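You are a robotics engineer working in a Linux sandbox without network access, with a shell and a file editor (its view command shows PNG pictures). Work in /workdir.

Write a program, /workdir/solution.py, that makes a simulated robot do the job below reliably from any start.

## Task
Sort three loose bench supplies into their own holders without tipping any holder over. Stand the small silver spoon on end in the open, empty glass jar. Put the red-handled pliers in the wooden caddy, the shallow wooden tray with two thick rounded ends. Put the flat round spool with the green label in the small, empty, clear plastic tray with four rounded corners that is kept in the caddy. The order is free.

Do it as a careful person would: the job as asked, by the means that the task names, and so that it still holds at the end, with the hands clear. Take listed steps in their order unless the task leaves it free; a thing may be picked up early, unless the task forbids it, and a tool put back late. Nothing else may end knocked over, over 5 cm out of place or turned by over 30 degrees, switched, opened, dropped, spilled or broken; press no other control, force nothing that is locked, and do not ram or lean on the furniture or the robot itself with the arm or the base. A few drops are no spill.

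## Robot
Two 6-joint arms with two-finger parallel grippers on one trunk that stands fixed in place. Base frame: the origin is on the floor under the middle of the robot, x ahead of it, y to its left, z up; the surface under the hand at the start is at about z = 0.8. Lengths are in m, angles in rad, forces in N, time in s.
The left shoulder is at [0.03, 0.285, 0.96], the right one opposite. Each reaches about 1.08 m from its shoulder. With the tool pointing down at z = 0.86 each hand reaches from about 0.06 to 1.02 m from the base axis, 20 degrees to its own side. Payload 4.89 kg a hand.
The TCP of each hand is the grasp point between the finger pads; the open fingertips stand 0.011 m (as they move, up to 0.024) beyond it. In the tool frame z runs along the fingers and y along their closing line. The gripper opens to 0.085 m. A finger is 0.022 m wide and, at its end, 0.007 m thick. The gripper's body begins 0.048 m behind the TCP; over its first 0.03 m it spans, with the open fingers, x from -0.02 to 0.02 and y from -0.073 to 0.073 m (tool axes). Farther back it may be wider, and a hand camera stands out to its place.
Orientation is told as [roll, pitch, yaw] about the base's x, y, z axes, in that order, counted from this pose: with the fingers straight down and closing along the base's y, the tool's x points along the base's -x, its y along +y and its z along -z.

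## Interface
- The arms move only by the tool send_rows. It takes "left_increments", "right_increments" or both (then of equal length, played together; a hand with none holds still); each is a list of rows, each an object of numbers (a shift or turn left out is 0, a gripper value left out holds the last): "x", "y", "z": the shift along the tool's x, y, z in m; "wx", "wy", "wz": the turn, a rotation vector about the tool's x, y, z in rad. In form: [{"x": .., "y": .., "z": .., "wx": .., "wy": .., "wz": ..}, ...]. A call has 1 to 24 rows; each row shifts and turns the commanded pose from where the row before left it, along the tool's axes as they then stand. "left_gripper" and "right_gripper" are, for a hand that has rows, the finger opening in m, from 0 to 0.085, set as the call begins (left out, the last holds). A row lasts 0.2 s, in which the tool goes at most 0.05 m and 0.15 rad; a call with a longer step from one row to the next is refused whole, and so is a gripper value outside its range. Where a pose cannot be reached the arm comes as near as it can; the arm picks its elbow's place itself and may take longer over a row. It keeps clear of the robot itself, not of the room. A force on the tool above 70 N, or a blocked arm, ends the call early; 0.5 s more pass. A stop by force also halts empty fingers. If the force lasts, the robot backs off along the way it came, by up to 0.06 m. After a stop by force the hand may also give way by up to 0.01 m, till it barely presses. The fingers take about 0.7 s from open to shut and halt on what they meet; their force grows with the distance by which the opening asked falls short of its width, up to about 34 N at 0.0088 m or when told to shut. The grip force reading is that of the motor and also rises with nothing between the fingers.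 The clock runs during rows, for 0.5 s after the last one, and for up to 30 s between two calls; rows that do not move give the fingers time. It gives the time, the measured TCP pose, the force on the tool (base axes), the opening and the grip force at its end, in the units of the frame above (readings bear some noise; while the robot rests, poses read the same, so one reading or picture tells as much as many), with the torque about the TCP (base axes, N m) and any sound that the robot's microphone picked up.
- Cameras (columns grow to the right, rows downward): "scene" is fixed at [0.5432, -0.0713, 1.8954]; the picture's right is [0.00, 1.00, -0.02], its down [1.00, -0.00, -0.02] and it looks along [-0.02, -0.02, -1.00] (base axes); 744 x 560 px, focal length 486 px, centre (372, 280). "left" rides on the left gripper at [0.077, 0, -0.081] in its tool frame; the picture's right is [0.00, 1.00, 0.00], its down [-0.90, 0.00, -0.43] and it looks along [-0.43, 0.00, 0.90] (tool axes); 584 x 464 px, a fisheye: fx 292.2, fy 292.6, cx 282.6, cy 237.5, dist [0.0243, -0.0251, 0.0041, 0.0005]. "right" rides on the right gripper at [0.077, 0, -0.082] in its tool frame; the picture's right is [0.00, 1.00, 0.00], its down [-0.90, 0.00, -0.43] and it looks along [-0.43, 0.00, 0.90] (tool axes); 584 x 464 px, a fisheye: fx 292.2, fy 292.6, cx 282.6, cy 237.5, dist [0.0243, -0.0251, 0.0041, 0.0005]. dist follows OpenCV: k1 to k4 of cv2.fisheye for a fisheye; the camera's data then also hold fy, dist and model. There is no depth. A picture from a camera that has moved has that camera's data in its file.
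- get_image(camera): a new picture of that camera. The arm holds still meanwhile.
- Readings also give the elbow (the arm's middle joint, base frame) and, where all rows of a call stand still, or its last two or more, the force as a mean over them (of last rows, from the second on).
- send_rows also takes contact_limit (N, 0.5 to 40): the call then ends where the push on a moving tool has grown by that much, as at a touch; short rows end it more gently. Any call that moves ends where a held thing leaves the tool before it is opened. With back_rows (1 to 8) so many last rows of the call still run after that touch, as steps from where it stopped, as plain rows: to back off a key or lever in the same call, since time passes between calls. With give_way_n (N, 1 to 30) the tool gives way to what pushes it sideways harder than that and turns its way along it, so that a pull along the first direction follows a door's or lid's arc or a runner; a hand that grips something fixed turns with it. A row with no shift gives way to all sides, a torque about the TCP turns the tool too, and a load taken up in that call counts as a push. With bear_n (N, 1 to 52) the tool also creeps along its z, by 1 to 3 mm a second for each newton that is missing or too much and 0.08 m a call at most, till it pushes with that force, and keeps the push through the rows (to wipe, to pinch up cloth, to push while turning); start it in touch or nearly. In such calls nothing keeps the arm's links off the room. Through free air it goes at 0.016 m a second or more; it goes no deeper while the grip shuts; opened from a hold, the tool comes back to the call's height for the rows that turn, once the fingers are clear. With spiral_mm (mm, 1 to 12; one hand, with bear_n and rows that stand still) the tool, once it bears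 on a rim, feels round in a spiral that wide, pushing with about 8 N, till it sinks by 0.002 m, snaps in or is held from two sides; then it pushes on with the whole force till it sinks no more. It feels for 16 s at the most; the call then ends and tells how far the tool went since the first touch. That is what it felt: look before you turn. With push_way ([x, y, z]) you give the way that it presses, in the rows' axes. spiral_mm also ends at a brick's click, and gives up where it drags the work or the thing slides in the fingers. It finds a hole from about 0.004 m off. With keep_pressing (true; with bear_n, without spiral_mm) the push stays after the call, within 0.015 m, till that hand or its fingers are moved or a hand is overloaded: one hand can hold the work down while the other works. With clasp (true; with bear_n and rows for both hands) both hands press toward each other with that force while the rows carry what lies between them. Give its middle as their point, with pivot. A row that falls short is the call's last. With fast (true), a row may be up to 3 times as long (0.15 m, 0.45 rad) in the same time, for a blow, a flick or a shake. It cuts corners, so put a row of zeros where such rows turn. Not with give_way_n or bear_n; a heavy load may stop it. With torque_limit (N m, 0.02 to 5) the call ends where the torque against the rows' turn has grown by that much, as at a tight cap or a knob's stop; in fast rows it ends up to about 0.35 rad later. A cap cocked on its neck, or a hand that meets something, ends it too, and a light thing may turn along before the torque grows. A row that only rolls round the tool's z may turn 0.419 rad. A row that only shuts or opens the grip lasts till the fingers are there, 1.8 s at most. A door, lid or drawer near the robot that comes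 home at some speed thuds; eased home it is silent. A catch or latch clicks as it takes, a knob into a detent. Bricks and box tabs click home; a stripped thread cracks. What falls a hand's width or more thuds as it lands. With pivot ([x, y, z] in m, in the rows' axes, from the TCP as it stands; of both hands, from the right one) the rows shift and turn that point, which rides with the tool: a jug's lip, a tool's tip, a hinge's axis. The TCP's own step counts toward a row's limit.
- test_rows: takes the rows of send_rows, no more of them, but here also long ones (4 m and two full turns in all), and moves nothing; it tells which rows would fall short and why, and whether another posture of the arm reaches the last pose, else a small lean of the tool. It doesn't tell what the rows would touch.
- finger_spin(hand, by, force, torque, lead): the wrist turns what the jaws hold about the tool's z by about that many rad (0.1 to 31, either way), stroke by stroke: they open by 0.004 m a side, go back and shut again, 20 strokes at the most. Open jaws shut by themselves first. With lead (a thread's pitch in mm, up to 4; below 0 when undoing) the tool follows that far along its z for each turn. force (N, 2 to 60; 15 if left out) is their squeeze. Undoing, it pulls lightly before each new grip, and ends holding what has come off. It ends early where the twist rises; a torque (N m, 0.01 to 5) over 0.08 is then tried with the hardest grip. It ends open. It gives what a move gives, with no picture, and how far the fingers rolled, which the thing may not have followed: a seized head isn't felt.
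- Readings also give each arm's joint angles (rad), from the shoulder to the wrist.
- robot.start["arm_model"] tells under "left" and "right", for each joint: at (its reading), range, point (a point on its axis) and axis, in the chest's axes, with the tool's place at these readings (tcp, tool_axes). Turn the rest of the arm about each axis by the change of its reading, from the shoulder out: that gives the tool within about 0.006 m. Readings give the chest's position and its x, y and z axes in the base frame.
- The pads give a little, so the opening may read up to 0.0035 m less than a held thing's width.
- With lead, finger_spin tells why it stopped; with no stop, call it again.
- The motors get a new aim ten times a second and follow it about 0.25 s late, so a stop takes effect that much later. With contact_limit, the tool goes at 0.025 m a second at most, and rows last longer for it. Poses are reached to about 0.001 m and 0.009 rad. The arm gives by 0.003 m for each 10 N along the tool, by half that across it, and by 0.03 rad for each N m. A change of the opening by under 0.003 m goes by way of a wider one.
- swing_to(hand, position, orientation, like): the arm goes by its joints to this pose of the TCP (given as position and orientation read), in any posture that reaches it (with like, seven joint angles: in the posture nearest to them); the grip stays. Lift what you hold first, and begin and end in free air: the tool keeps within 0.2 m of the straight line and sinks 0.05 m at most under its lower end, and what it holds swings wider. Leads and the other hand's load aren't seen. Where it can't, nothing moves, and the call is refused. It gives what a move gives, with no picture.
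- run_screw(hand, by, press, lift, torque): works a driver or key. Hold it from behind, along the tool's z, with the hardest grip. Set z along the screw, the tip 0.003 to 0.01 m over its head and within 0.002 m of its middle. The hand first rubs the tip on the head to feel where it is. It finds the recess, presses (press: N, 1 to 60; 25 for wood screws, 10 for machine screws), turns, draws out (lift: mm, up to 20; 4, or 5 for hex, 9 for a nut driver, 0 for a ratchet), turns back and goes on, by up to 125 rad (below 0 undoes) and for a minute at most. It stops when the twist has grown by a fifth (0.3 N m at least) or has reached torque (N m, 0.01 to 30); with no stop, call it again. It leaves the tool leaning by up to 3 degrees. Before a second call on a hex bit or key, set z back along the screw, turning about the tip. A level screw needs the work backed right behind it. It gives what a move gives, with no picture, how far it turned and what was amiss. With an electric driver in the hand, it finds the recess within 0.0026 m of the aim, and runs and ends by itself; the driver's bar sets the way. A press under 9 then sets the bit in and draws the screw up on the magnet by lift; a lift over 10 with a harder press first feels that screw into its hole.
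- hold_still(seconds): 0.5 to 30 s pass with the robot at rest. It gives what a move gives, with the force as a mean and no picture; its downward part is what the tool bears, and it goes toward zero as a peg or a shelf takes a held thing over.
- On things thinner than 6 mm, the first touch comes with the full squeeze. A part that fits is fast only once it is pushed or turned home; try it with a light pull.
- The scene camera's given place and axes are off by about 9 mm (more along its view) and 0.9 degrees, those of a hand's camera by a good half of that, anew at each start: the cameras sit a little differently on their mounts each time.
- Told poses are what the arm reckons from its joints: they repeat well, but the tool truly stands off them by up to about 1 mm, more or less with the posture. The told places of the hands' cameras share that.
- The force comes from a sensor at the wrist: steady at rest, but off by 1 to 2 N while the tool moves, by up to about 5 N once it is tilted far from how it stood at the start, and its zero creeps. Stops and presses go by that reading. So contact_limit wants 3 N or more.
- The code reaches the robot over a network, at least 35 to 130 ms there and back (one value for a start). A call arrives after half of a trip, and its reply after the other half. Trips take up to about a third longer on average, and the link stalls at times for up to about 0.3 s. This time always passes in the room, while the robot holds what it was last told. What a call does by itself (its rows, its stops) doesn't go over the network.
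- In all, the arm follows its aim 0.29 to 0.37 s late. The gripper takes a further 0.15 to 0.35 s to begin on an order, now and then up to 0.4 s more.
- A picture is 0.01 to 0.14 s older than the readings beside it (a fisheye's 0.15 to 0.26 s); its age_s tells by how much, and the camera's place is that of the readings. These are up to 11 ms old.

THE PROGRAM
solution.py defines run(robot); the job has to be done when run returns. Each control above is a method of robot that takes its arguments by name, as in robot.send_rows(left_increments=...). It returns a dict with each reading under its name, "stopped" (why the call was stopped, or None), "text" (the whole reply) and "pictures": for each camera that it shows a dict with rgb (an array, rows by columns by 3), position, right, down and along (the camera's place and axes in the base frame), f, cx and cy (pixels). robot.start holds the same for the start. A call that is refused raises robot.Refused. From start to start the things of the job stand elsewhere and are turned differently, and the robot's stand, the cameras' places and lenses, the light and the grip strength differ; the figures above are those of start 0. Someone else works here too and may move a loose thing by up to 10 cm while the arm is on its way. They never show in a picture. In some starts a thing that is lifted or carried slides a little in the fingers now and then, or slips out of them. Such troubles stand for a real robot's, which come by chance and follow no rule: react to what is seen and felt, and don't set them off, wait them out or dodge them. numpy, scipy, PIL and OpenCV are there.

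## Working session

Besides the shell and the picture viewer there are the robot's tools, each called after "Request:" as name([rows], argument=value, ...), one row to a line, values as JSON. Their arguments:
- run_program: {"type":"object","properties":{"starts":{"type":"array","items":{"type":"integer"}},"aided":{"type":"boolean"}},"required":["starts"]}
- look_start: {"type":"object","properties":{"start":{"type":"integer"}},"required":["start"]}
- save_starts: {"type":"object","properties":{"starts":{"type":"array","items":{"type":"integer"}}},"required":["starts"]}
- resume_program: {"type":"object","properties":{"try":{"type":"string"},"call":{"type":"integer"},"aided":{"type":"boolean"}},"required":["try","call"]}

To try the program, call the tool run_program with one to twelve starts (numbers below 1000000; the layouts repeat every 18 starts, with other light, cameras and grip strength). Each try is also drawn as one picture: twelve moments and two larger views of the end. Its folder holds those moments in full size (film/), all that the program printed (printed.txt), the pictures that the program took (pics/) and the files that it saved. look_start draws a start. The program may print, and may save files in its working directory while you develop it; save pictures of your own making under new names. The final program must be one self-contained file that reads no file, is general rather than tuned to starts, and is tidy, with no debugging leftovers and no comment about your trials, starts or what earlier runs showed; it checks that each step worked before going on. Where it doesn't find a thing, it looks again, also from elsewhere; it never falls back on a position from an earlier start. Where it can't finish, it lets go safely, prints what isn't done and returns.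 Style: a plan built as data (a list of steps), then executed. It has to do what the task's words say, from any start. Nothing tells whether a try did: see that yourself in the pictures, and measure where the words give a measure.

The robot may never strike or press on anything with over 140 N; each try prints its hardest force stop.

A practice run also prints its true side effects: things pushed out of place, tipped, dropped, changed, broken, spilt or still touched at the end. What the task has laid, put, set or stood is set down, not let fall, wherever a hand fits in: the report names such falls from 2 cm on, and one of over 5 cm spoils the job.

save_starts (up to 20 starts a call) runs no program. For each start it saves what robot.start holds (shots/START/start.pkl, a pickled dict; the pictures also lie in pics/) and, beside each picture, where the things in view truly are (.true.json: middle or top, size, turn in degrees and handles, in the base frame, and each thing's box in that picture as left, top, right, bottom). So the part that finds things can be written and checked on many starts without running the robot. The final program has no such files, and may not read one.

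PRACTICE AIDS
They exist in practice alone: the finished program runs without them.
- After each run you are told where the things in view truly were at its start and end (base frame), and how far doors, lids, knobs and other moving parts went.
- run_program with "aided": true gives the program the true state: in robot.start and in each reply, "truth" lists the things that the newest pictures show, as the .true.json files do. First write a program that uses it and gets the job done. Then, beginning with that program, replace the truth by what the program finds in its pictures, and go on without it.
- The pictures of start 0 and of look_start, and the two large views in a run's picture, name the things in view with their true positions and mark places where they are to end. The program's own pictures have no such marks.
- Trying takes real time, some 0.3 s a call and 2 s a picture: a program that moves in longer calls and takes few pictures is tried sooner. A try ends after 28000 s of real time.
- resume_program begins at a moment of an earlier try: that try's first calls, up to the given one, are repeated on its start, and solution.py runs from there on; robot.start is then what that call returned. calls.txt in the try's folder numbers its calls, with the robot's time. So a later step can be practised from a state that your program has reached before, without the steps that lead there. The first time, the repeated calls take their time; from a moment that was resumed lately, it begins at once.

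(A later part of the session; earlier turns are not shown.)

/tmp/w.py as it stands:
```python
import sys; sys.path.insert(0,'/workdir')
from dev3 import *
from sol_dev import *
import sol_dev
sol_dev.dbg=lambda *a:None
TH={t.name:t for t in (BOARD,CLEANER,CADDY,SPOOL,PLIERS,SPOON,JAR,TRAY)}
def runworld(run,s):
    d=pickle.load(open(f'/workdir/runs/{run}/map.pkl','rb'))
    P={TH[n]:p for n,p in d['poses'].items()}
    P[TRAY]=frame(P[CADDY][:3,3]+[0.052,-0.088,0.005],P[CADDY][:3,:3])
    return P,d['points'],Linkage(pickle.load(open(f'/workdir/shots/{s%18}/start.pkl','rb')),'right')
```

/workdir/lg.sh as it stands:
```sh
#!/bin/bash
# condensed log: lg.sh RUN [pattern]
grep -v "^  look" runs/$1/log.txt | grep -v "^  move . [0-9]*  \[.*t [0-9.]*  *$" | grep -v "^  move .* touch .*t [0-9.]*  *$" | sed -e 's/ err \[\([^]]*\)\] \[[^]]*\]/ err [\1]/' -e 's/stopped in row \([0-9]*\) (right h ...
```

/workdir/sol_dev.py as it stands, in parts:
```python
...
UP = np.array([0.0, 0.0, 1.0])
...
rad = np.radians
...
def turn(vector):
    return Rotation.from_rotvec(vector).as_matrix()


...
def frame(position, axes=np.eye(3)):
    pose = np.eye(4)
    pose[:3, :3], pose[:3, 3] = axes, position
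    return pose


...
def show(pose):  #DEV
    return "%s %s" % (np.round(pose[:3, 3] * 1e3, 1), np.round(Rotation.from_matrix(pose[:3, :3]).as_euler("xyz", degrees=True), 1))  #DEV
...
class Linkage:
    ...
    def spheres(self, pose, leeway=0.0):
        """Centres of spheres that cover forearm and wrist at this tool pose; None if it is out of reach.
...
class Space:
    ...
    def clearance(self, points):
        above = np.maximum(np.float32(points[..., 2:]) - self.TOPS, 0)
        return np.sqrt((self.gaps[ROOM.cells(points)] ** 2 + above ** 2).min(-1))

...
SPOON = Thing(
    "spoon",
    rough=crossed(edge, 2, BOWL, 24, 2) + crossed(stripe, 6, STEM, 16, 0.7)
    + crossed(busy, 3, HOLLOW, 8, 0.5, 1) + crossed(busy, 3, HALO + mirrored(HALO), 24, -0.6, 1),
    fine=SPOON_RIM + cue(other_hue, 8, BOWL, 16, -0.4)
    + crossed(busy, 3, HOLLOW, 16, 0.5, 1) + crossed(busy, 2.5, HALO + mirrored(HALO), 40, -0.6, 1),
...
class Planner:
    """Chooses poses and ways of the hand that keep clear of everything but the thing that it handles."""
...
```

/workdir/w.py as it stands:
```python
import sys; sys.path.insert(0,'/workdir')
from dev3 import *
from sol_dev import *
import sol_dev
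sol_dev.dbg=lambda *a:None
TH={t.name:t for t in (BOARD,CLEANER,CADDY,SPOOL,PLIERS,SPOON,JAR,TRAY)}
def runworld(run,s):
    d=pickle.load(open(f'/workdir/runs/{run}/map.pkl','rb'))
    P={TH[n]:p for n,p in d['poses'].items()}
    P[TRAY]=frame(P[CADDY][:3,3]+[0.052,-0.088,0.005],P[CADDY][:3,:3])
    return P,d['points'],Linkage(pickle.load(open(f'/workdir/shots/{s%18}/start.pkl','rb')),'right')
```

```bash
cd /workdir; ls runs/018_start79 runs/018_start79/film; cat runs/018_start79/printed.txt; head -5 runs/018_start79/calls.txt; ls runs/018_start79/pics | head -120 | tr '\n' ' '; cat src/30_view.py
```

```text
runs/018_start79:
calls.txt
film
film.png
pics
printed.txt
solution.py

runs/018_start79/film:
00_0s.png
01_25s.png
02_86s.png
03_122s.png
04_151s.png
05_207s.png
06_297s.png
07_377s.png
08_478s.png
09_594s.png
10_774s.png
11_923s.png
put the pliers in the caddy: the pliers slipped out of the fingers
put the pliers in the caddy: the fingers did not shut well on the pliers
put the pliers in the caddy: the fingers did not shut well on the pliers
put the pliers in the caddy: the fingers did not shut well on the pliers
put the pliers in the caddy: the fingers met something over the pliers
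put the pliers in the caddy: the fingers met something over the pliers
put the pliers in the caddy: the fingers met something over the pliers
put the pliers in the caddy: the fingers met something over the pliers
put the spool in the clear tray: no spool seen in the holder
put the spool in the clear tray: the fingers met something over the spool
put the spool in the clear tray: the fingers met something over the spool
put the spool in the clear tray: the fingers met something over the spool
put the spool in the clear tray: the fingers met something over the spool
put the spool in the clear tray: the fingers met something over the spool
put the spool in the clear tray: the fingers met something over the spool
put the spool in the clear tray: the fingers met something over the spool
put the pliers in the caddy: the fingers met something over the pliers
put the pliers in the caddy: the fingers met something over the pliers
put the pliers in the caddy: the fingers met something over the pliers
put the pliers in the caddy: the fingers met something over the pliers
put the pliers in the caddy: the fingers met something over the pliers
put the pliers in the caddy: the fingers met something over the pliers
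put the pliers in the caddy: the fingers met something over the pliers
put the pliers in the caddy: the fingers met something over the pliers
Not done: put the spool in the clear tray (the fingers met something over the spool).
Not done: put the pliers in the caddy (the fingers met something over the pliers).
1 2.6 s send_rows
2 6.1 s send_rows
3 7.2 s hold_still
4 7.2 s get_image
5 9.0 s send_rows
000_left.json 000_left.png 000_right.json 000_right.png 000_scene.json 000_scene.png 005_right.json 005_right.png 008_right.json 008_right.png 012_right.json 012_right.png 015_right.json 015_right.png 019_right.json 019_right.png 022_right.json 022_right.png 025_right.json 025_right.png 029_right.json 029_right.png 032_right.json 032_right.png 036_right.json 036_right.png 039_right.json 039_right.png 043_right.json 043_right.png 047_right.json 047_right.png 050_right.json 050_right.png 054_right.json 054_right.png 057_right.json 057_right.png 061_right.json 061_right.png 064_right.json 064_right.png 068_right.json 068_right.png 071_right.json 071_right.png 075_right.json 075_right.png 081_right.json 081_right.png 085_right.json 085_right.png 089_right.json 089_right.png 093_right.json 093_right.png 099_right.json 099_right.png 104_right.json 104_right.png 108_right.json 108_right.png 113_right.json 113_right.png 116_right.json 116_right.png 120_right.json 120_right.png 125_right.json 125_right.png 130_right.json 130_right.png 133_right.json 133_right.png 141_right.json 141_right.png 145_right.json 145_right.png 149_right.json 149_right.png 154_right.json 154_right.png 162_right.json 162_right.png 165_right.json 165_right.png 169_right.json 169_right.png 174_right.json 174_right.png 182_right.json 182_right.png 185_right.json 185_right.png 189_right.json 189_right.png 194_right.json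 194_right.png 202_right.json 202_right.png 205_right.json 205_right.png 217_right.json 217_right.png 220_right.json 220_right.png 224_right.json 224_right.png 230_right.json 230_right.png 233_right.json 233_right.png 237_right.json 237_right.png 243_right.json 243_right.png 246_right.json 246_right.png 250_right.json 250_right.png 
# ---------------------------------------------------------------- pictures

def hand_boxes(width):
    """The gripper as boxes (low corner, high corner) in the tool frame; the last two are its camera."""
    half, tip = width / 2, fingertip(width)
    boxes = []
    for inner, outer, deep, front, back in ((half, half + 0.011, 0.011, tip, tip - 0.012),
                                            (half, half + 0.015, 0.011, tip - 0.012, tip - 0.036),
                                            (half * 0.8, half + 0.034, 0.017, tip - 0.036, tip - 0.058),
                                            (half * 0.4, 0.05 + half * 0.6, 0.019, tip - 0.058, tip - 0.078),
                                            (0, 0.065 + half * 0.2, 0.02, tip - 0.078, -0.09)):
        boxes += [((-deep, inner, back), (deep, outer, front)), ((-deep, -outer, back), (deep, -inner, front))]
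    return np.array(boxes + [((-0.02, -0.03, -0.1), (0.02, 0.03, -0.046)),
                             ((-0.034, -0.036, -0.15), (0.036, 0.036, -0.098)),
                             ((-0.056, -0.018, -0.12), (-0.03, 0.018, -0.08)),
                             ((0.03, -0.01, -0.125), (0.075, 0.01, -0.095)),
                             ((0.06, -0.021, -0.115), (0.103, 0.021, -0.072))])


@functools.lru_cache(None)
def hand_points(width):
    """Points all over the gripper, in the tool frame."""
    clouds = []
    for low, high in hand_boxes(width):
        spacing = 0.007 if high[2] > -0.02 else 0.014
        ticks = [np.linspace(a, b, 2 + int((b - a) / spacing)) for a, b in zip(low, high)]
        grid = np.stack(np.meshgrid(*ticks, indexing="ij"), -1).reshape(-1, 3)
        clouds.append(grid[((grid == low) | (grid == high)).sum(1) >= 1])
    return np.vstack(clouds)


class View:
    """A picture of a hand camera with the poses of camera and tool."""

    def __init__(self, picture, width, mount):
        self.rgb = np.ascontiguousarray(picture["rgb"])
        self.logs = cv2.GaussianBlur(np.log(self.rgb.astype(np.float32) + 20), (0, 0), 0.8)
        self.focal = np.float32([picture["f"], picture["fy"]])
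        self.centre = np.float32([picture["cx"], picture["cy"]])
        self.dist = np.float32(picture["dist"])
        self.told = camera_pose(picture)
        self.tool, self.width = self.told @ inv(CAMERA), width
        self.correct(mount)

    def correct(self, mount):
        """Apply the error of the camera's mount: a shift and a turn in the camera's own axes."""
        self.origin, self.axes = apply(self.told, mount[:3]), self.told[:3, :3] @ turn(mount[3:])
        rows, columns = self.rgb.shape[:2]
        v, u = np.mgrid[:rows, :columns]
        clear = (np.hypot(u - self.centre[0], v - self.centre[1]) < 0.96 * self.focal[0]).astype(np.uint8)
        clear[[0, -1]], clear[:, [0, -1]] = 0, 0
        for low, high in hand_boxes(self.width)[:-2]:
            corners = np.array(list(itertools.product(*np.linspace(low - 0.001, high + 0.001, 3).T)))
            outline = self.project(apply(self.tool, corners))
            cv2.fillConvexPoly(clear, cv2.convexHull(outline.astype(np.int32)), 0)
        self.clear = clear

    def stretch(self, angle):
        s = angle * angle
        return 1 + s * (self.dist[0] + s * (self.dist[1] + s * (self.dist[2] + s * self.dist[3])))

    def project(self, points):
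        local = (np.float32(points) - np.float32(self.origin)) @ np.float32(self.axes)
        across = np.hypot(local[..., 0], local[..., 1]) + 1e-9
        angle = np.arctan2(across, local[..., 2])
        return local[..., :2] * (angle * self.stretch(angle) / across)[..., None] * self.focal + self.centre

    def rays(self, pixels):
        """Directions in the camera's own axes."""
        flat = (pixels - self.centre) / self.focal
        radius = np.linalg.norm(flat, axis=-1, keepdims=True) + 1e-12
        angle = radius
        for _ in range(6):
            angle = radius / self.stretch(angle)
        return np.concatenate([flat * np.sin(angle) / radius, np.cos(angle)], -1)

    def sample(self, points, image=None):
        """The picture at a 2D array of points, and where it shows the room, not the gripper."""
        pixels = self.project(points)
        return (cv2.remap(self.rgb if image is None else image, pixels, None, cv2.INTER_LINEAR),
                cv2.remap(self.clear, pixels, None, cv2.INTER_NEAREST) > 0)

    def worth(self, points):
        """How much this view counts for these points: the nearer, the more."""
        rays = points - np.float32(self.origin)
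        return (0.1 / dot(rays, rays)) ** 3

    def gaze(self):
        """Where the middle of the picture lies on the bench."""
        return self.origin + self.axes[:, 2] * (BENCH - self.origin[2]) / min(self.axes[2, 2], -0.5)


class Grid:
    """A level raster; rows run along x and columns along y."""

    def __init__(self, low, high, cell):
        self.low, self.cell = np.array(low[:2], float), cell
        self.shape = tuple(np.ceil((np.array(high[:2]) - self.low) / cell).astype(int) + 1)
        self.xy = self.low + cell * np.stack(np.mgrid[:self.shape[0], :self.shape[1]], -1)

    @classmethod
    def around(cls, centre, reach, cell):
        return cls(centre[:2] - reach, centre[:2] + reach, cell)

    def at(self, z):
        return np.dstack([self.xy, np.broadcast_to(z, self.shape)])

    def cells(self, points):
        index = np.clip(np.round((points[..., :2] - self.low) / self.cell).astype(int), 0, np.array(self.shape) - 1)
        return index[..., 0], index[..., 1]


def match_views(views):
    """Features seen in two views: the views' numbers and the rays in each camera's axes."""
    sift, found = cv2.SIFT_create(1500, contrastThreshold=0.015), []
    for view in views:
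        grid = Grid.around(view.gaze(), 0.36, 0.0009)
        colour, clear = view.sample(grid.at(BENCH + 0.01))
        keys, codes = sift.detectAndCompute(cv2.cvtColor(colour, cv2.COLOR_RGB2GRAY),
                                            cv2.erode(clear.astype(np.uint8), np.ones((25, 25))))
        spots = grid.low + grid.cell * (np.array([key.pt[::-1] for key in keys]).reshape(-1, 2) - 0.25)
        found.append((spots, view.rays(view.project(np.c_[spots, np.full(len(spots), BENCH + 0.01)])), codes))
    pairs = []
    for (i, a), (j, b) in itertools.combinations(enumerate(found), 2):
        if min(len(a[0]), len(b[0])) > 1:
            pairs += [(i, j, *a[1][m.queryIdx], *b[1][m.trainIdx])
                      for m, second in cv2.BFMatcher().knnMatch(a[2], b[2], k=2)
                      if m.distance < 0.72 * second.distance
                      and np.linalg.norm(a[0][m.queryIdx] - b[0][m.trainIdx]) < 0.04]
    return np.array(pairs).reshape(-1, 8)


def calibrate(views):
    """The error of the camera's mount that makes the rays to shared features meet."""
    pairs = match_views(views)
    if len(pairs) < 60:
        raise Trouble("the views share too few features to calibrate the camera")
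    first, second = pairs[:, :2].astype(int).T
    told = np.array([view.told for view in views])
    origins, axes = told[:, :3, 3], told[:, :3, :3]

    def gaps(mount):
        turned, moved = axes @ turn(mount[3:]), origins + axes @ mount[:3]
        a = np.einsum("nij,nj->ni", turned[first], pairs[:, 2:5])
        b = np.einsum("nij,nj->ni", turned[second], pairs[:, 5:8])
        base = moved[second] - moved[first]
        scale = np.hypot(np.linalg.norm(np.cross(base, a), axis=1), np.linalg.norm(np.cross(base, b), axis=1))
        return (base * np.cross(a, b)).sum(1) / scale

    mount = np.zeros(6)
    for tolerance in (0.02, 0.004, 0.0012):
        mount = least_squares(gaps, mount, loss="cauchy", f_scale=tolerance, x_scale=0.01).x
    dbg("mount", np.round(mount * 1e3, 1), len(pairs), "px", round(np.median(abs(gaps(mount))) * 292, 2))  #DEV
    return mount
```

```bash
cd /workdir; cat > solution.py <<'E'
def run(robot):
    print(robot.start["text"][:900])
E
```

```text
(no output)
```

Request:
resume_program(try="018_start79", call=134, aided=true)

```text
start 79: the program ran to its end; ended at 236 s after 0 calls; force stops 0; side effects: pliers was let fall 5 cm into its place; picture: runs/020_start79/film.png
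truly, at the start (base frame, m): bead spoon middle [0.444, -0.172, 0.807], turned 162.0 degrees; empty bead jar middle [0.57, -0.136, 0.839], turned -161.0 degrees; pliers middle [0.964, -0.154, 0.808], turned 139.0 degrees; wooden caddy middle [0.521, 0.126, 0.828], turned 83.0 degrees; stretch cord spool middle [0.739, -0.186, 0.806], turned -40.0 degrees; clear spool tray middle [0.573, 0.038, 0.812], turned 83.0 degrees; cleaner lid middle [0.681, -0.35, 0.916], turned to -0.0 degrees (shut 0.0, open 100.0); ultrasonic cleaner middle [0.697, -0.35, 0.855], turned 90.0 degrees; cleaner start key middle [0.781, -0.35, 0.854], slid to -0.0 (shut 0.0, open 0.002); ultrasonic cleaner plug middle [0.408, -0.3, 0.885], turned 90.0 degrees; ultrasonic cleaner cord middle [0.496, -0.328, 0.811]; beaded bangle middle [0.66, -0.51, 0.804], turned 90.0 degrees; beaded bangle middle [0.57, -0.51, 0.804], turned 90.0 degrees; water jug middle [0.83, -0.53, 0.872], turned -180.0 degrees; needle case cap middle [0.629, -0.038, 0.818], turned 83.0 degrees; glue carton middle [0.601, 0.165, 0.818], turned 83.0 degrees
truly, at the end (base frame, m): bead spoon middle [0.444, -0.172, 0.807], turned 162.0 degrees; empty bead jar middle [0.57, -0.136, 0.839], turned -161.0 degrees; pliers middle [0.476, 0.153, 0.813], turned -91.0 degrees; wooden caddy middle [0.52, 0.125, 0.828], turned 83.0 degrees; stretch cord spool middle [0.571, 0.038, 0.812], turned -104.0 degrees; clear spool tray middle [0.572, 0.037, 0.812], turned 83.0 degrees; beading wire spool middle [0.54, 0.108, 0.812], turned 32.0 degrees; spool plug middle [0.509, 0.069, 0.811], turned 164.0 degrees; bead reamer middle [0.564, 0.186, 0.81], turned 71.0 degrees; tweezer leg middle [0.536, 0.217, 0.809], turned to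 0.0 degrees (shut 0.0, open 2.0); clear thread spool middle [0.496, 0.038, 0.81], turned 90.0 degrees; glue carton middle [0.6, 0.164, 0.818], turned 82.0 degrees; marked zip packet middle [0.694, 0.231, 0.817], turned 136.0 degrees; jump ring middle [0.711, 0.186, 0.812], turned 90.0 degrees; jump ring middle [0.715, 0.168, 0.812], turned 90.0 degrees; head pin middle [0.717, 0.141, 0.812], turned 17.0 degrees
truly, parts that move: cleaner lid turns from 0 (shut) to 100 (open) degrees: -0 at the start, -0 to -0 on the way, -0 at the end; cleaner start key slides from 0 (shut) to 2 (open) mm: -0 at the start, -0 to -0 on the way, -0 at the end; tweezer leg turns from 0 (shut) to 2 (open) degrees: -0 at the start, -0 to -0 on the way, 0 at the end
clock: 236.2
left_position: [0.45, 0.4798, 1.2496]
left_orientation: [-0.002, -0.002, 0.352]
left_contact_force: [0.1, -0.4, 0.1]
left_mean force: [0.01, -0.3, -0.08]
left_wrist_torque: [0.05, 0.01, -0.02]
left_width: 0.0852
left_grip_force: 0.0
left_joint angles: [-0.501, -0.244, 0.0, 1.506, 1.264, 1.569, -0.148]
left_elbow: [-0.027, 0.3639, 1.372]
right_position: [0.4827, 0.1474, 0.8463]
right_orientation: [-0.014, -0.002, 1.496]
right_contact_force: [0.6, 0.3, -0.2]
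right_mean force: [0.41, 0.2, -0.27]
right_wrist_torque: [-0.04, 0.1, 0.0]
right_width: 0.0
right_grip_force: 27.4
right_joint angles: [0.742, 0.66, 0.0, 1.471, 2.143, 1.58, -0.754]
right_elbow: [0.247, -0.239, 1.2961]
right joints allow a turn about the tool's z of: [3.665, -2.269]
chest position: [0.0001, 0.0, 0.96]
chest axes: [[1.0, 0.0, 0.0], [0.0, 1.0, 0.0], [0.0, 0.0, 1.0]]
```

```bash
cd /workdir; cat dev3.py | head -80; cat runs/018_start79/pics/133_right.json | head -c 900; echo; python3 - <<'E'
import json,glob,numpy as np
for f in sorted(glob.glob('/workdir/runs/018_start79/pics/*_right.json'))[17:52]:
    d=json.load(open(f)); print(f[-14:-11], np.round(d['position'],3), np.round(d['along'],2))
E
```

```text
import pickle,glob,numpy as np,cv2,os
import sol_dev as S
from devlib import loadpic,save,truth
def views(run,cam='right'):
    d=pickle.load(open(f'/workdir/runs/{run}/seen.pkl','rb'))
    fs=sorted(glob.glob(f'/workdir/runs/{run}/pics/*_{cam}.png'),key=lambda f:int(os.path.basename(f).split('_')[0]))[1:]
    class L:
        def __getitem__(s,k):
            if isinstance(k,slice): return [s[i] for i in range(*k.indices(len(fs)))]
            v=S.View(loadpic(fs[k]),d['seen'][k][1],d['mount']); v.file=fs[k]; return v
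        def __len__(s): return len(fs)
    return L()
def draw(view,thing,pose,im=None,col=(0,255,0),k=2):
    if im is None: im=cv2.resize(view.rgb,None,fx=k,fy=k,interpolation=cv2.INTER_CUBIC)
    for c in thing.fine:
        if c.weight>0:
            for p in view.project(S.apply(pose,c.points)): cv2.circle(im,tuple(np.int32(np.round((p+0.5)*k-0.5))),1,col,-1)
    return im
{"position": [0.871, -0.082, 0.9195], "right": [0.6628, 0.7489, 0.0043], "down": [0.5235, -0.4673, 0.7124], "along": [0.5356, -0.4698, -0.7017], "f": 292.2, "cx": 282.6, "cy": 237.5, "fy": 292.6, "dist": [0.0243, -0.0251, 0.0041, 0.0005], "model": "fisheye", "age_s": 0.229}
061 [0.54  0.034 1.05 ] [ 0.13  0.12 -0.98]
064 [0.486 0.096 1.05 ] [ 0.12  0.14 -0.98]
068 [0.553 0.149 1.05 ] [ 0.12  0.14 -0.98]
071 [0.488 0.193 1.05 ] [ 0.15  0.21 -0.97]
075 [ 0.663 -0.199  0.974] [ 0.43  0.08 -0.9 ]
081 [ 0.664 -0.198  0.903] [ 0.43  0.08 -0.9 ]
085 [ 0.665 -0.198  0.905] [ 0.42  0.08 -0.9 ]
089 [ 0.665 -0.198  0.952] [ 0.42  0.08 -0.9 ]
093 [0.568 0.051 0.991] [ 0.25 -0.35 -0.9 ]
099 [0.528 0.102 0.933] [ 0.26 -0.35 -0.9 ]
104 [0.528 0.101 0.919] [ 0.25 -0.34 -0.91]
108 [0.527 0.101 0.918] [ 0.26 -0.34 -0.9 ]
113 [0.574 0.04  1.001] [ 0.13  0.12 -0.98]
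116 [0.524 0.08  1.   ] [ 0.12  0.13 -0.98]
120 [ 0.866 -0.074  0.94 ] [ 0.54 -0.47 -0.7 ]
125 [ 0.885 -0.092  0.874] [ 0.53 -0.47 -0.7 ]
130 [ 0.883 -0.093  0.876] [ 0.54 -0.47 -0.7 ]
133 [ 0.871 -0.082  0.92 ] [ 0.54 -0.47 -0.7 ]
141 [0.473 0.154 1.04 ] [ 0.11  0.15 -0.98]
145 [0.502 0.198 1.04 ] [ 0.15  0.21 -0.97]
149 [0.478 0.074 0.997] [ 0.05  0.43 -0.9 ]
154 [0.478 0.072 0.928] [ 0.05  0.43 -0.9 ]
162 [0.483 0.154 1.04 ] [ 0.11  0.14 -0.98]
165 [0.513 0.198 1.04 ] [ 0.15  0.21 -0.97]
169 [0.495 0.08  0.985] [-0.03  0.53 -0.85]
174 [0.492 0.085 0.914] [-0.04  0.53 -0.85]
182 [0.486 0.153 1.04 ] [ 0.1   0.15 -0.98]
185 [0.514 0.197 1.04 ] [ 0.15  0.21 -0.97]
189 [0.491 0.064 0.981] [-0.11  0.49 -0.86]
194 [0.487 0.067 0.91 ] [-0.12  0.49 -0.86]
202 [0.469 0.152 1.04 ] [ 0.11  0.15 -0.98]
205 [0.499 0.195 1.04 ] [ 0.15  0.21 -0.97]
217 [0.454 0.155 1.04 ] [ 0.1   0.15 -0.98]
220 [0.483 0.198 1.039] [ 0.14  0.22 -0.97]
224 [0.493 0.091 0.981] [ 0.11  0.47 -0.88]
```

Request:
resume_program(try="018_start79", call=184, aided=true)

```text
start 79: the program ran to its end; ended at 352 s after 0 calls; force stops 0; side effects: pin was pushed out of place; bead board was pushed out of place; pin was pushed out of place; caddy was pushed out of place; long pin was pushed out of place; pliers was let fall 5 cm into its place; picture: runs/021_start79/film.png
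truly, at the start (base frame, m): bead spoon middle [0.444, -0.172, 0.807], turned 162.0 degrees; empty bead jar middle [0.57, -0.136, 0.839], turned -161.0 degrees; pliers middle [0.964, -0.154, 0.808], turned 139.0 degrees; wooden caddy middle [0.521, 0.126, 0.828], turned 83.0 degrees; stretch cord spool middle [0.739, -0.186, 0.806], turned -40.0 degrees; clear spool tray middle [0.573, 0.038, 0.812], turned 83.0 degrees; cleaner lid middle [0.681, -0.35, 0.916], turned to -0.0 degrees (shut 0.0, open 100.0); ultrasonic cleaner middle [0.697, -0.35, 0.855], turned 90.0 degrees; cleaner start key middle [0.781, -0.35, 0.854], slid to -0.0 (shut 0.0, open 0.002); ultrasonic cleaner plug middle [0.408, -0.3, 0.885], turned 90.0 degrees; ultrasonic cleaner cord middle [0.496, -0.328, 0.811]; beaded bangle middle [0.66, -0.51, 0.804], turned 90.0 degrees; beaded bangle middle [0.57, -0.51, 0.804], turned 90.0 degrees; water jug middle [0.83, -0.53, 0.872], turned -180.0 degrees; needle case cap middle [0.629, -0.038, 0.818], turned 83.0 degrees; glue carton middle [0.601, 0.165, 0.818], turned 83.0 degrees
truly, at the end (base frame, m): bead spoon middle [0.444, -0.172, 0.807], turned 162.0 degrees; empty bead jar middle [0.57, -0.136, 0.839], turned -161.0 degrees; pliers middle [0.502, 0.153, 0.813], turned -96.0 degrees; wooden caddy middle [0.573, 0.118, 0.828], turned 76.0 degrees; stretch cord spool middle [0.611, 0.025, 0.812], turned -112.0 degrees; clear spool tray middle [0.612, 0.024, 0.812], turned 76.0 degrees; tweezer leg middle [0.566, 0.213, 0.809], turned to -0.0 degrees (shut 0.0, open 2.0); steel tweezers middle [0.572, 0.214, 0.806], turned 10.0 degrees; bead reamer middle [0.623, 0.174, 0.81], turned 65.0 degrees; beading wire spool middle [0.59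, 0.099, 0.812], turned 25.0 degrees; spool plug middle [0.554, 0.064, 0.811], turned 157.0 degrees; glue carton middle [0.656, 0.148, 0.818], turned 75.0 degrees; clear thread spool middle [0.537, 0.034, 0.81], turned 83.0 degrees; marked zip packet middle [0.763, 0.222, 0.817], turned 137.0 degrees; jump ring middle [0.763, 0.179, 0.812], turned 81.0 degrees; jump ring middle [0.764, 0.161, 0.812], turned 81.0 degrees
truly, parts that move: cleaner lid turns from 0 (shut) to 100 (open) degrees: -0 at the start, -0 to -0 on the way, -0 at the end; cleaner start key slides from 0 (shut) to 2 (open) mm: -0 at the start, -0 to -0 on the way, -0 at the end; tweezer leg turns from 0 (shut) to 2 (open) degrees: 0 at the start, 0 to 1.1 on the way, -0 at the end
clock: 351.8
left_position: [0.45, 0.4798, 1.2496]
left_orientation: [-0.002, -0.002, 0.352]
left_contact_force: [0.3, -0.2, -0.1]
left_wrist_torque: [0.03, 0.05, -0.01]
left_width: 0.0852
left_grip_force: 0.0
left_joint angles: [-0.501, -0.244, 0.0, 1.506, 1.264, 1.569, -0.148]
left_elbow: [-0.0269, 0.3643, 1.372]
right_position: [0.4734, 0.2228, 0.9171]
right_orientation: [0.0, -0.004, -1.75]
right_contact_force: [0.5, 0.4, -0.8]
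right_wrist_torque: [-0.06, 0.07, -0.01]
right_width: 0.0
right_grip_force: 29.1
right_joint angles: [0.824, 0.719, 0.0, 1.162, 1.88, 1.573, 2.574]
right_elbow: [0.245, -0.2099, 1.2799]
right joints allow a turn about the tool's z of: [0.349, -5.585]
chest position: [0.0001, 0.0, 0.96]
chest axes: [[1.0, 0.0, 0.0], [0.0, 1.0, 0.0], [0.0, 0.0, 1.0]]
```

```bash
cd /workdir; cp sol_v18.py solution.py; ./lg.sh 017_start66 | sed -n '/fetch .*pliers/,$p' | head -90
```

```text
== fetch ['pliers', 'caddy']
 grasp options 176 direct 4.8 any 0.7
 grasp pliers 0.7 [2 0 21.7] [180 0 -6.] 0.068 True
 find pliers 1 [(0.58, '[834.1 -33.4 800.] [0 0 -176.9]')] [0.58, 0.55, 0.28, 0.22, 0.22] moved 2.0
 bottom 0.53 [2.2 -0.1 0.] [0 0 0.4]
 grip 0 -> 0.0504 41.6 F [0.6, 2.8, 2.9] t 196.1 
 rise 0.0002
 TRUE pliers (0.832, -0.026, 0.808) -178.0 1 (0.798, 0.817) in tool [-1 7 14.]
 taken [0 -0.6 0.] [0 0 0.1]
 TRUE pliers (0.833, -0.027, 0.854) -179.0 1 (0.845, 0.864) in tool [-2 7 15.]
 held pliers 0.49 0.51 change [1.8 0.6 1.1] [5.6 -7 -1.5]
== lay_pliers ['pliers', 'caddy']
 place [470 207.7 805.] [0 0 -96.4]
 move r 19 [0.6768 0.0692 0.9026] err [207.5 -136.1 27.8] w 0.0 F [0.9, -1.1, -1.1] t 209.8 LEFT row 11
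 grip 0.02 -> 0.0199 0.0 F [-0.3, 0.1, -0.2] t 211.2 
!! the pliers slipped out of the fingers
== fetch ['pliers', 'caddy']
 TRUE pliers (0.768, 0.003, 0.811) -177.0 6 (0.8, 0.821) in tool [-10 -108 135.]
 propped []
 find pliers 2 [(0.46, '[769.6 -4.7 800.] [0 0 -175.9]')] [0.46, 0.28, 0.21, 0.16] moved 166.5
 grasp options 226 direct 4.4 any 0.4
 grasp pliers 0.0 [2 0 21.7] [180 0 -0.] 0.068 True
 find pliers 1 [(0.55, '[770.4 -3.6 800.] [0 0 -176.]')] [0.55, 0.51, 0.32, 0.28, 0.22] moved 1.5
 bottom 0.48 [-1.7 -0.4 0.] [0 0 0.4]
 grip 0 -> 0.0499 41.8 F [-2.0, 5.1, 12.6] t 246.6 
 rise 0.0055
 grip 0.068 -> 0.0688 0.1 F [-0.2, 0.0, -0.3] t 248.5 
!! the fingers did not shut well on the pliers
== fetch ['pliers', 'caddy']
 TRUE pliers (0.768, 0.007, 0.811) -178.0 8 (0.8, 0.822) in tool [12 10 143.]
 propped []
 find pliers 2 [(0.51, '[768.9 0.5 800.] [0 0 -176.4]')] [0.51, 0.31, 0.23, 0.2] moved 5.1
 grasp options 242 direct 8.4 any 4.4
 grasp pliers 0.0 [2 0 21.7] [180 0 -0.] 0.068 True
 find pliers 1 [(0.56, '[769.8 0.4 800.] [0 0 -176.4]')] [0.56, 0.52, 0.32, 0.24, 0.22] moved 0.9
 bottom 0.49 [0.8 -0.4 0.] [0 0 0.3]
 move r 2 touch [0.7671 0.0004 0.8232] err [-0.2 -0.2 1.6] w 0.0688 F [-0.2, -0.8, 0.3] t 281.3 TOUCH
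 grip 0 -> 0.0496 41.6 F [0.8, 1.4, 9.0] t 283.6 
 rise 0.0063
 TRUE pliers (0.768, 0.008, 0.812) -177.0 8 (0.8, 0.823) in tool [-1 7 16.]
 taken [0 0 0.] [0 0 0.5]
 TRUE pliers (0.767, 0.007, 0.854) -177.0 7 (0.843, 0.865) in tool [0 7 16.]
 held pliers 0.49 0.5 change [1.3 -0.1 0.3] [-0.1 0.1 0.]
== lay_pliers ['pliers', 'caddy']
 place [469.5 203.7 805.] [0 0 -96.4]
 TRUE pliers (0.465, 0.203, 0.864) -96.0 16 (0.85, 0.879) in tool [-1 4 19.]
 under caddy 0.26
 held pliers 0.35 0.41 change [2.5 -0.7 0.9] [0.1 -1.5 0.1]
 move r 10 touch [0.4696 0.2019 0.8803] err [0.4 0.3 49.4] w 0.0175 F [-0.4, -0.2, -0.4] t 302.6 TOUCH
 grip 0.02 -> 0.0199 0.1 F [-0.1, 0.1, -0.3] t 305.1 
!! the pliers slipped out of the fingers
 TRUE pliers (0.471, 0.202, 0.813) -95.0 2 (0.802, 0.824) in tool [18 -2 138.]
 rating 0.32 [18.5 41.6 10.3] [3.5 2.4 176.3]
 check pliers [479.7 201.1 810.3] [3.5 2.4 -100.1] True
== fetch ['spoon', 'jar']
 grasp options 409 direct 24.7 any 8.9
 grasp spoon 8.8 [7.7 0 25.3] [180 2 180.] 0.024 False
 find spoon 1 [(0.52, '[429.1 -99.7 800.] [0 0 91.6]')] [0.52, 0.48, 0.26, 0.21, 0.2, 0.17, 0.16, 0.1] moved 1.6
 bottom 0.42 [-0.4 0.8 0.] [0 0 -1.]
 move r 2 touch [0.4289 -0.0916 0.8248] err [0.5 0.2 1.5] w 0.024 F [-0.6, 0.4, 0.2] t 333.0 TOUCH
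 grip 0 -> 0.006 39.6 F [-0.1, -0.2, 1.1] t 334.6 
 rise -0.0002
 TRUE spoon (0.431, -0.1, 0.807) 91.0 4 (0.799, 0.815) in tool [9 -2 18.]
 taken [-0.5 -0.3 0.] [0 0 1.]
 grip 0.02 -> 0.0199 0.0 F [0.2, 0.0, -0.4] t 339.4 
!! the spoon slipped out of the fingers
== fetch ['spoon', 'jar']
 TRUE spoon (0.429, -0.112, 0.807) 91.0 13 (0.797, 0.818) in tool [23 -7 145.]
 propped [(0.23, '[452.4 -26.5 808.7] [0.2 -7.5 -119.9]')]
 find spoon 2 [(0.43, '[427.5 -110.9 800.] [0 0 91.3]')] [0.43, 0.27, 0.21, 0.19, 0.17, 0.17, 0.16, 0.14] moved 9.4
 grasp options 361 direct inf any 8.9
 grasp spoon 8.8 [-7.7 0 25.3] [180 2 -0.] 0.024 False
 find spoon 1 [(0.48, '[430.7 -111.3 800.] [0 0 88.2]')] [0.48, 0.43, 0.23, 0.21, 0.18, 0.17, 0.14, 0.11] moved 7.1
 bottom 0.43 [-1.4 0.1 0.] [0 0 0.]
 move r 2 touch [0.4292 -0.1195 0.8247] err [0.2 -0.6 1.4] w 0.024 F [-0.3, -0.1, 0.6] t 374.5 TOUCH
 grip 0 -> 0.0072 41.2 F [-0.5, 0.0, 0.7] t 376.1 
 rise -0.0004
 TRUE spoon (0.431, -0.112, 0.807) 90.0 1 (0.8, 0.815) in tool [8 2 18.]
 taken [-1.5 0.1 0.] [0 0 -0.4]
 TRUE spoon (0.431, -0.13, 0.807) 91.0 0 (0.8, 0.814) in tool [-10 2 66.]
 grip 0.02 -> 0.0199 0.2 F [-0.1, -0.6, -0.2] t 381.9 
!! the spoon slipped out of the fingers
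== fetch ['spoon', 'jar']
 propped [(0.26, '[456.2 -41.5 805.4] [-2.2 3 -118.6]')]
 find spoon 2 [(0.47, '[429.8 -129.8 800.] [0 0 91.]')] [0.47, 0.22, 0.19, 0.18, 0.17, 0.17, 0.15, 0.08] moved 18.9
 grasp options 336 direct inf any 9.0
 grasp spoon 8.8 [-7.7 0 25.3] [180 2 -0.] 0.024 False
 find spoon 1 [(0.54, '[430.3 -131 800.] [0 0 91.2]')] [0.54, 0.49, 0.26, 0.23, 0.22, 0.2, 0.19, 0.16] moved 1.4
 bottom 0.5 [-0.7 0.3 0.] [0 0 -0.1]
 move r 2 touch [0.4307 -0.138 0.8249] err [0.8 0.2 1.7] w 0.024 F [-0.2, -0.3, 0.9] t 419.1 TOUCH
```

```bash
cd /workdir; cat /tmp/sl.py; python3 /tmp/sl.py 2>&1 | tail -50
```

```text
import glob,re,numpy as np
for f in sorted(glob.glob('/workdir/runs/0*/log.txt')):
    r=f.split('/')[3]
    if int(r[:3])<7 or r[:3]=='013': continue
    L=open(f).read().split('\n')
    for i,l in enumerate(L):
        m=re.search(r'!! the (\w+) slipped',l)
        if not m: continue
        n=m.group(1)
        mv=[x for x in L[:i] if x.startswith('  move')][-1]
        b=[x for x in L[:i] if 'TRUE '+n in x]; a=[x for x in L[i:] if 'TRUE '+n in x]
        step=[x for x in L[:i] if x.startswith('==')][-1].split()[1]
        g=lambda x:re.search(r'\((.*?)\) (\S+) (\S+)',x).group(0)
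        row=re.search(r'row (\d+)',mv)
        print(r[1:].replace('start',''),n,step,'rows',mv.split()[2],'at',row and row.group(1),np.round([float(v) for v in re.search(r'\[(.*?)\]',mv).group(1).split()],2),b and g(b[-1]),'->',a and g(a[0]))
08_19 spoon fetch rows 5 at 5 [ 0.38 -0.18  0.88] (0.454, -0.2, 0.807) -17.0 1 -> (0.442, -0.2, 0.807) -17.0 18
08_19 spoon carry rows 29 at 8 [ 0.39 -0.18  1.02] (0.413, -0.189, 0.867) -15.0 98 -> (0.468, -0.161, 0.807) 99.0 13
08_20 spoon fetch rows 5 at None [ 0.38 -0.15  0.89] (0.329, -0.106, 0.807) 143.0 0 -> (0.343, -0.12, 0.807) 143.0 13
08_21 pliers carry rows 21 at 21 [0.52 0.17 0.97] (0.913, -0.069, 0.875) 134.0 1 -> (0.501, 0.162, 0.824) 71.0 26
09_20 pliers lay_pliers rows 21 at 9 [0.66 0.03 0.89] (0.802, -0.052, 0.855) 8.0 1 -> (0.762, -0.028, 0.808) 6.0 1
09_20 pliers fetch rows 5 at 4 [ 0.76 -0.02  0.84] (0.762, -0.029, 0.808) 6.0 1 -> (0.763, -0.033, 0.808) 6.0 1
09_20 pliers fetch rows 5 at 5 [ 0.76 -0.03  0.87] (0.762, -0.03, 0.808) 7.0 1 -> (0.762, -0.032, 0.808) 8.0 1
09_20 pliers lay_pliers rows 21 at 1 [ 0.76 -0.02  0.87] (0.765, -0.046, 0.808) 12.0 1 -> (0.765, -0.045, 0.808) 12.0 1
09_20 pliers fetch rows 5 at 5 [ 0.76 -0.04  0.87] (0.765, -0.045, 0.808) 12.0 1 -> (0.768, -0.047, 0.808) 16.0 1
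09_20 spoon fetch rows 5 at 5 [ 0.28 -0.12  0.87] (0.288, -0.143, 0.807) 117.0 1 -> (0.288, -0.143, 0.807) 116.0 5
09_24 spoon fetch rows 5 at None [ 0.55 -0.11  0.87] (0.512, -0.12, 0.807) -161.0 1 -> (0.525, -0.118, 0.807) -161.0 5
11_25 pliers fetch rows 5 at 5 [ 0.95 -0.15  0.87] [] -> (0.96, -0.151, 0.808) 139.0 1
11_30 pliers fetch rows 5 at 5 [ 0.83 -0.03  0.87] [] -> (0.833, -0.032, 0.808) -175.0 1
11_30 pliers fetch rows 4 at 4 [ 0.85 -0.04  0.87] (0.832, -0.032, 0.808) -176.0 1 -> (0.837, -0.032, 0.808) -174.0 1
11_32 spoon fetch rows 4 at None [ 0.49 -0.14  0.87] (0.479, -0.166, 0.807) 74.0 0 -> (0.48, -0.167, 0.807) 74.0 1
12_37 pliers lay_pliers rows 20 at 8 [ 0.82 -0.04  0.9 ] (0.916, -0.105, 0.855) 7.0 1 -> (0.921, -0.096, 0.808) 2.0 1
12_37 spoon fetch rows 5 at 5 [ 0.4  -0.18  0.87] (0.455, -0.199, 0.807) -17.0 3 -> (0.436, -0.194, 0.806) -16.0 13
12_47 spoon carry rows 14 at 8 [ 0.55 -0.22  1.  ] (0.507, -0.223, 0.847) -164.0 0 -> (0.545, -0.204, 0.807) -164.0 18
12_47 spoon fetch rows 5 at 5 [ 0.58 -0.19  0.87] (0.546, -0.206, 0.807) -159.0 13 -> (0.554, -0.205, 0.807) -160.0 0
16_49 pliers fetch rows 5 at 5 [ 0.98 -0.08  0.87] [] -> (1.005, -0.082, 0.808) 3.0 1
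16_49 spoon carry rows 36 at 10 [ 0.45 -0.16  0.96] (0.439, -0.148, 0.852) 0.0 0 -> (0.229, -0.173, 0.007) 19.0 18
17_63 spoon fetch rows 5 at None [ 0.43 -0.11  0.87] (0.434, -0.107, 0.807) 97.0 0 -> (0.436, -0.116, 0.807) 97.0 18
17_63 spoon carry rows 22 at 10 [ 0.56 -0.11  0.95] (0.568, -0.083, 0.851) -113.0 4 -> (0.614, -0.041, 0.832) -146.0 31
17_63 spoon fetch rows 4 at None [ 0.63 -0.05  0.87] (0.614, -0.042, 0.833) -144.0 37 -> (0.625, -0.038, 0.834) -140.0 33
17_65 spoon fetch rows 5 at 5 [ 0.54 -0.21  0.87] [] -> (0.494, -0.228, 0.807) -164.0 0
17_66 pliers lay_pliers rows 19 at 11 [0.68 0.07 0.9 ] (0.833, -0.027, 0.854) -179.0 1 -> (0.768, 0.003, 0.811) -177.0 6
17_66 pliers lay_pliers rows 1 at None [0.47 0.2  0.88] (0.465, 0.203, 0.864) -96.0 16 -> (0.471, 0.202, 0.813) -95.0 2
17_66 spoon fetch rows 4 at None [ 0.43 -0.09  0.87] (0.431, -0.1, 0.807) 91.0 4 -> (0.429, -0.112, 0.807) 91.0 13
17_66 spoon fetch rows 4 at None [ 0.43 -0.12  0.87] (0.431, -0.13, 0.807) 91.0 0 -> (0.432, -0.13, 0.807) 91.0 1
17_68 spoon carry rows 41 at 14 [ 0.61 -0.14  0.96] (0.479, -0.16, 0.853) 92.0 11 -> (0.596, -0.219, 0.808) 94.0 176
17_69 spool carry rows 14 at 9 [ 0.64 -0.18  0.91] (0.622, -0.272, 0.853) -20.0 0 -> (0.63, -0.23, 0.806) -31.0 0
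17_69 spoon fetch rows 4 at None [ 0.58 -0.2   0.87] (0.547, -0.19, 0.807) 170.0 0 -> (0.574, -0.192, 0.807) 172.0 18
19_79 spool carry rows 19 at 11 [ 0.7  -0.13  1.01] (0.739, -0.186, 0.854) -40.0 0 -> (0.738, -0.186, 0.806) -29.0 0
19_79 spoon carry rows 19 at 7 [ 0.5  -0.18  0.95] (0.459, -0.176, 0.852) 162.0 0 -> (0.531, -0.196, 0.807) 162.0 5
```

```bash
cd /workdir; ./lg.sh 019_start79 | sed -n '/spoon slipped/,$p' | head -40; grep -n "blocked" runs/019_start79/log.txt | head -3 | cut -c1-330; cat /tmp/rt2.py; grep -l "blocked" runs/*/log.txt
```

```text
!! the spoon slipped out of the fingers
== fetch ['spoon', 'jar']
 TRUE spoon (0.531, -0.196, 0.807) 162.0 5 (0.799, 0.815) in tool [-13 -47 136.]
 propped [(0.22, '[530.3 -156.7 797.8] [8.4 7.1 -141.3]')]
 find spoon 2 [(0.52, '[532.7 -195.2 800.] [0 0 162.1]')] [0.52, 0.25, 0.19, 0.19, 0.13, 0.09, 0.03] moved 64.0
 grasp options 18 direct inf any 19.2
 grasp spoon 12.3 [12.2 0.3 27.2] [180 -26 -176.] 0.024 False
 find spoon 1 [(0.47, '[534.3 -196.1 800.] [0 0 162.6]')] [0.47, 0.43, 0.31, 0.24, 0.21, 0.16, -0.08, -0.08] moved 2.1
 bottom 0.19 [-6.5 0.7 0.] [0 0 1.2]
 move r 5 touch [0.5242 -0.1921 0.8438] err [2.7 1.5 18.6] w 0.024 F [0.1, 1.0, -1.5] t 318.7 stopped in row 3 (right hand): the arm was blocked (fore
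 grip 0 -> 0.0 29.0 F [0.4, 0.7, -1.4] t 320.0 
 rise 0.0165
 grip 0.024 -> 0.024 0.1 F [0.2, 1.1, -1.3] t 321.5 
!! the fingers did not shut well on the spoon
== fetch ['spoon', 'jar']
 propped [(0.31, '[540.5 -174.4 807.4] [-7.5 5.7 -173.4]')]
 find spoon 2 [(0.54, '[533.5 -195.6 800.] [0 0 162.1]')] [0.54, 0.27, 0.25, 0.18, 0.16, -0.1] moved 1.7
 grasp options 16 direct inf any 23.2
 grasp spoon 12.3 [12.2 0.3 27.2] [180 -26 -176.] 0.024 False
 find spoon 1 [(0.47, '[533 -195.9 800.] [0 0 162.7]')] [0.47, 0.43, 0.29, 0.28, 0.26, 0.24, 0.24, -0.08] moved 1.2
 bottom 0.2 [-6.8 0.7 0.] [0 0 1.4]
 move r 4 touch [0.524 -0.192 0.8438] err [2.8 1.8 18.5] w 0.024 F [0.4, 1.0, -1.8] t 355.1 stopped in row 4 (right hand): the arm was blocked (forear
 grip 0 -> 0.0 28.8 F [0.3, 0.7, -1.6] t 356.6 
 rise 0.0167
 grip 0.024 -> 0.024 0.0 F [0.4, 1.0, -1.6] t 357.9 
!! the fingers did not shut well on the spoon
== fetch ['spoon', 'jar']
 propped []
 find spoon 2 [(0.54, '[533.6 -195.4 800.] [0 0 162.5]')] [0.54, 0.25, 0.23, 0.11] moved 2.1
 grasp options 13 direct inf any 27.2
 grasp spoon 12.3 [12.2 0.3 27.2] [180 -26 -176.] 0.024 False
 find spoon 1 [(0.47, '[533.2 -195.9 800.] [0 0 162.7]')] [0.47, 0.41, 0.31, 0.27, 0.27, 0.26, 0.22, -0.08] moved 0.8
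 bottom 0.23 [-8.9 0.4 0.] [0 0 1.6]
 move r 4 touch [0.5219 -0.1923 0.8411] err [0.5 1.3 15.9] w 0.024 F [0.5, 1.1, -1.6] t 391.3 stopped in row 4 (right hand): the arm was blocked (fore
 grip 0 -> 0.0 29.3 F [0.2, 0.8, -1.9] t 392.6 
 rise 0.0139
 grip 0.024 -> 0.024 0.0 F [0.1, 0.8, -1.8] t 394.1 
!! the fingers did not shut well on the spoon
== fetch ['spoon', 'jar']
 propped [(0.3, '[540.6 -174.7 808.5] [-9.2 3 -174.8]')]
232:  move r 5 touch [ 0.5242 -0.1921  0.8438] err [ 2.7  1.5 18.6] [-0.002 -0.014  0.004] w 0.024 F [0.1, 1.0, -1.5] t 318.7 stopped in row 3 (right hand): the arm was blocked (forearm on something outside); the commanded pose is now t 
255:  move r 4 touch [ 0.524  -0.192   0.8438] err [ 2.8  1.8 18.5] [ 0.004 -0.011  0.003] w 0.024 F [0.4, 1.0, -1.8] t 355.1 stopped in row 4 (right hand): the arm was blocked (forearm on something outside); the commanded pose is now t 
278:  move r 4 touch [ 0.5219 -0.1923  0.8411] err [ 0.5  1.3 15.9] [ 0.003 -0.001 -0.   ] w 0.024 F [0.5, 1.1, -1.6] t 391.3 stopped in row 4 (right hand): the arm was blocked (forearm on something outside); the commanded pose is now t 
from w import *
def parts(pl,tool,width,grasp):
    sp=pl.linkage.spheres(tool)
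    if sp is None: return None
    loc=hand_points(round(width,3)); pts=apply(tool,loc); th=apply(tool@inv(grasp),pl.thing.outline)
    return np.round(1e3*np.array([(pl.space.clearance(sp)-0.057).min(),(sp[:,2]-0.937).min(),pl.space.clearance(pts).min(),pts[loc[:,2]<-0.02,2].min()-0.8,pl.space.clearance(th).min(),th[:,2].min()-0.8]))
for run in ('016_start49','016_start55'):
    P,R,L=runworld(run,int(run[-2:])); P.pop(SPOOL); P.pop(PLIERS)
    pl=Planner(L,R,P,SPOON); g=pl.grasp(); start=backed(P[SPOON]@g.pose,LIFT)
    print(run,g.cost,g.direct,show(g.pose),[(round(c,1),x.direct) for c,x in pl.reachable(GRASPS[SPOON])[:8]])
    for d in (0,0.02,0.06,0.1): print(d,parts(pl,shifted(start,[d,-0.17*d,0]),0.007,g.pose))
runs/019_start79/log.txt
```

```bash
cd /workdir; cat > /tmp/b1.py <<'E'
from w import *
import json
P,R,L=runworld('019_start79',79)
print({t.name:show(p) for t,p in P.items()})
P[SPOON]=frame([0.5343,-0.1961,0.8],turn(UP*rad(162.6)))
g=frame([0.0122,0.0003,0.0272],Rotation.from_euler('xyz',[180,-26,-176],degrees=True).as_matrix())
tool=P[SPOON]@g
tool[:3,3]=[0.524,-0.192,0.8438]
pl=Planner(L,R,P,SPOON)
sp=L.spheres(tool)
print(show(tool),tool[:3,2])
for s,c in zip(sp,pl.space.clearance(sp)): print(np.round(s,3),round(c,3))
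for f in glob.glob('/workdir/shots/7/pics/*.true.json')+glob.glob('/workdir/shots/7/*.true.json'):
    d=json.load(open(f)); d=d.get('things',d) if isinstance(d,dict) else d
    for t in d:
        if any(k in t['name'] for k in ('socket','rail','board','plug','panel')): print(t)
E
cd /tmp; python3 b1.py; cd /workdir; ls runs/019_start79/film; grep -n "blocked" runs/019_start79/log.txt | wc -l
```

```text
{'backboard': '[ 379.7 -239.5  800. ] [ 0.   0.  89.8]', 'cleaner': '[ 679.7 -347.   800. ] [0. 0. 0.]', 'caddy': '[521.6 125.9 800. ] [ 0.   0.  83.3]', 'spool': '[ 740.1 -184.8  800. ] [ 0.  0. -0.]', 'pliers': '[ 961.7 -160.1  800. ] [  0.    0.  138.2]', 'spoon': '[ 446.1 -171.8  800. ] [  0.    0.  162.5]', 'jar': '[ 570.7 -135.   800. ] [0. 0. 0.]', 'tray': '[573.6  37.9 805. ] [ 0.   0.  83.3]'}
[ 524.  -192.   843.8] [180.  -26.  -13.4] [ 0.42643688 -0.10159159 -0.89879405]
[ 0.188 -0.38   1.363] 0.401
[ 0.219 -0.371  1.307] 0.337
[ 0.249 -0.361  1.25 ] 0.275
[ 0.28  -0.351  1.193] 0.214
[ 0.311 -0.342  1.136] 0.156
[ 0.342 -0.332  1.079] 0.107
[ 0.373 -0.323  1.023] 0.083
[ 0.381 -0.351  1.023] 0.083
[ 0.373 -0.325  1.023] 0.083
[ 0.365 -0.299  1.023] 0.083
[ 0.357 -0.273  1.023] 0.083
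[ 0.349 -0.247  1.023] 0.083
[ 0.341 -0.221  1.023] 0.087
[ 0.333 -0.195  1.023] 0.098
[ 0.315 -0.2    1.015] 0.096
[ 0.333 -0.195  1.023] 0.098
[ 0.35  -0.189  1.03 ] 0.101
[ 0.368 -0.184  1.038] 0.105
[ 0.386 -0.178  1.046] 0.113
[ 0.403 -0.173  1.054] 0.125
[ 0.421 -0.167  1.061] 0.135
[ 0.412 -0.165  1.079] 0.15
[ 0.421 -0.167  1.061] 0.135
[ 0.429 -0.169  1.043] 0.121
[ 0.438 -0.171  1.025] 0.11
[ 0.446 -0.174  1.007] 0.101
[ 0.455 -0.176  0.989] 0.095
[ 0.463 -0.178  0.971] 0.094
{'name': 'ultrasonic cleaner plug', 'centre': [0.408, -0.3, 0.885], 'size': [0.036, 0.04, 0.043], 'yaw': 90.0, 'tilt': 90, 'foot_top_z': [0.865, 0.905], 'box': [225, 258, 249, 280]}
{'name': 'ultrasonic cleaner plug', 'centre': [0.408, -0.3, 0.885], 'size': [0.036, 0.04, 0.043], 'yaw': 90.0, 'tilt': 90, 'foot_top_z': [0.865, 0.905], 'box': [288, 11, 330, 43]}
{'name': 'ultrasonic cleaner plug', 'centre': [0.408, -0.3, 0.885], 'size': [0.036, 0.04, 0.043], 'yaw': 90.0, 'tilt': 90, 'foot_top_z': [0.865, 0.905], 'box': [-31, 117, 3, 148]}
00_0s.png
01_19s.png
02_42s.png
03_93s.png
04_135s.png
05_165s.png
06_219s.png
07_269s.png
08_348s.png
09_418s.png
10_518s.png
11_600s.png
5
```

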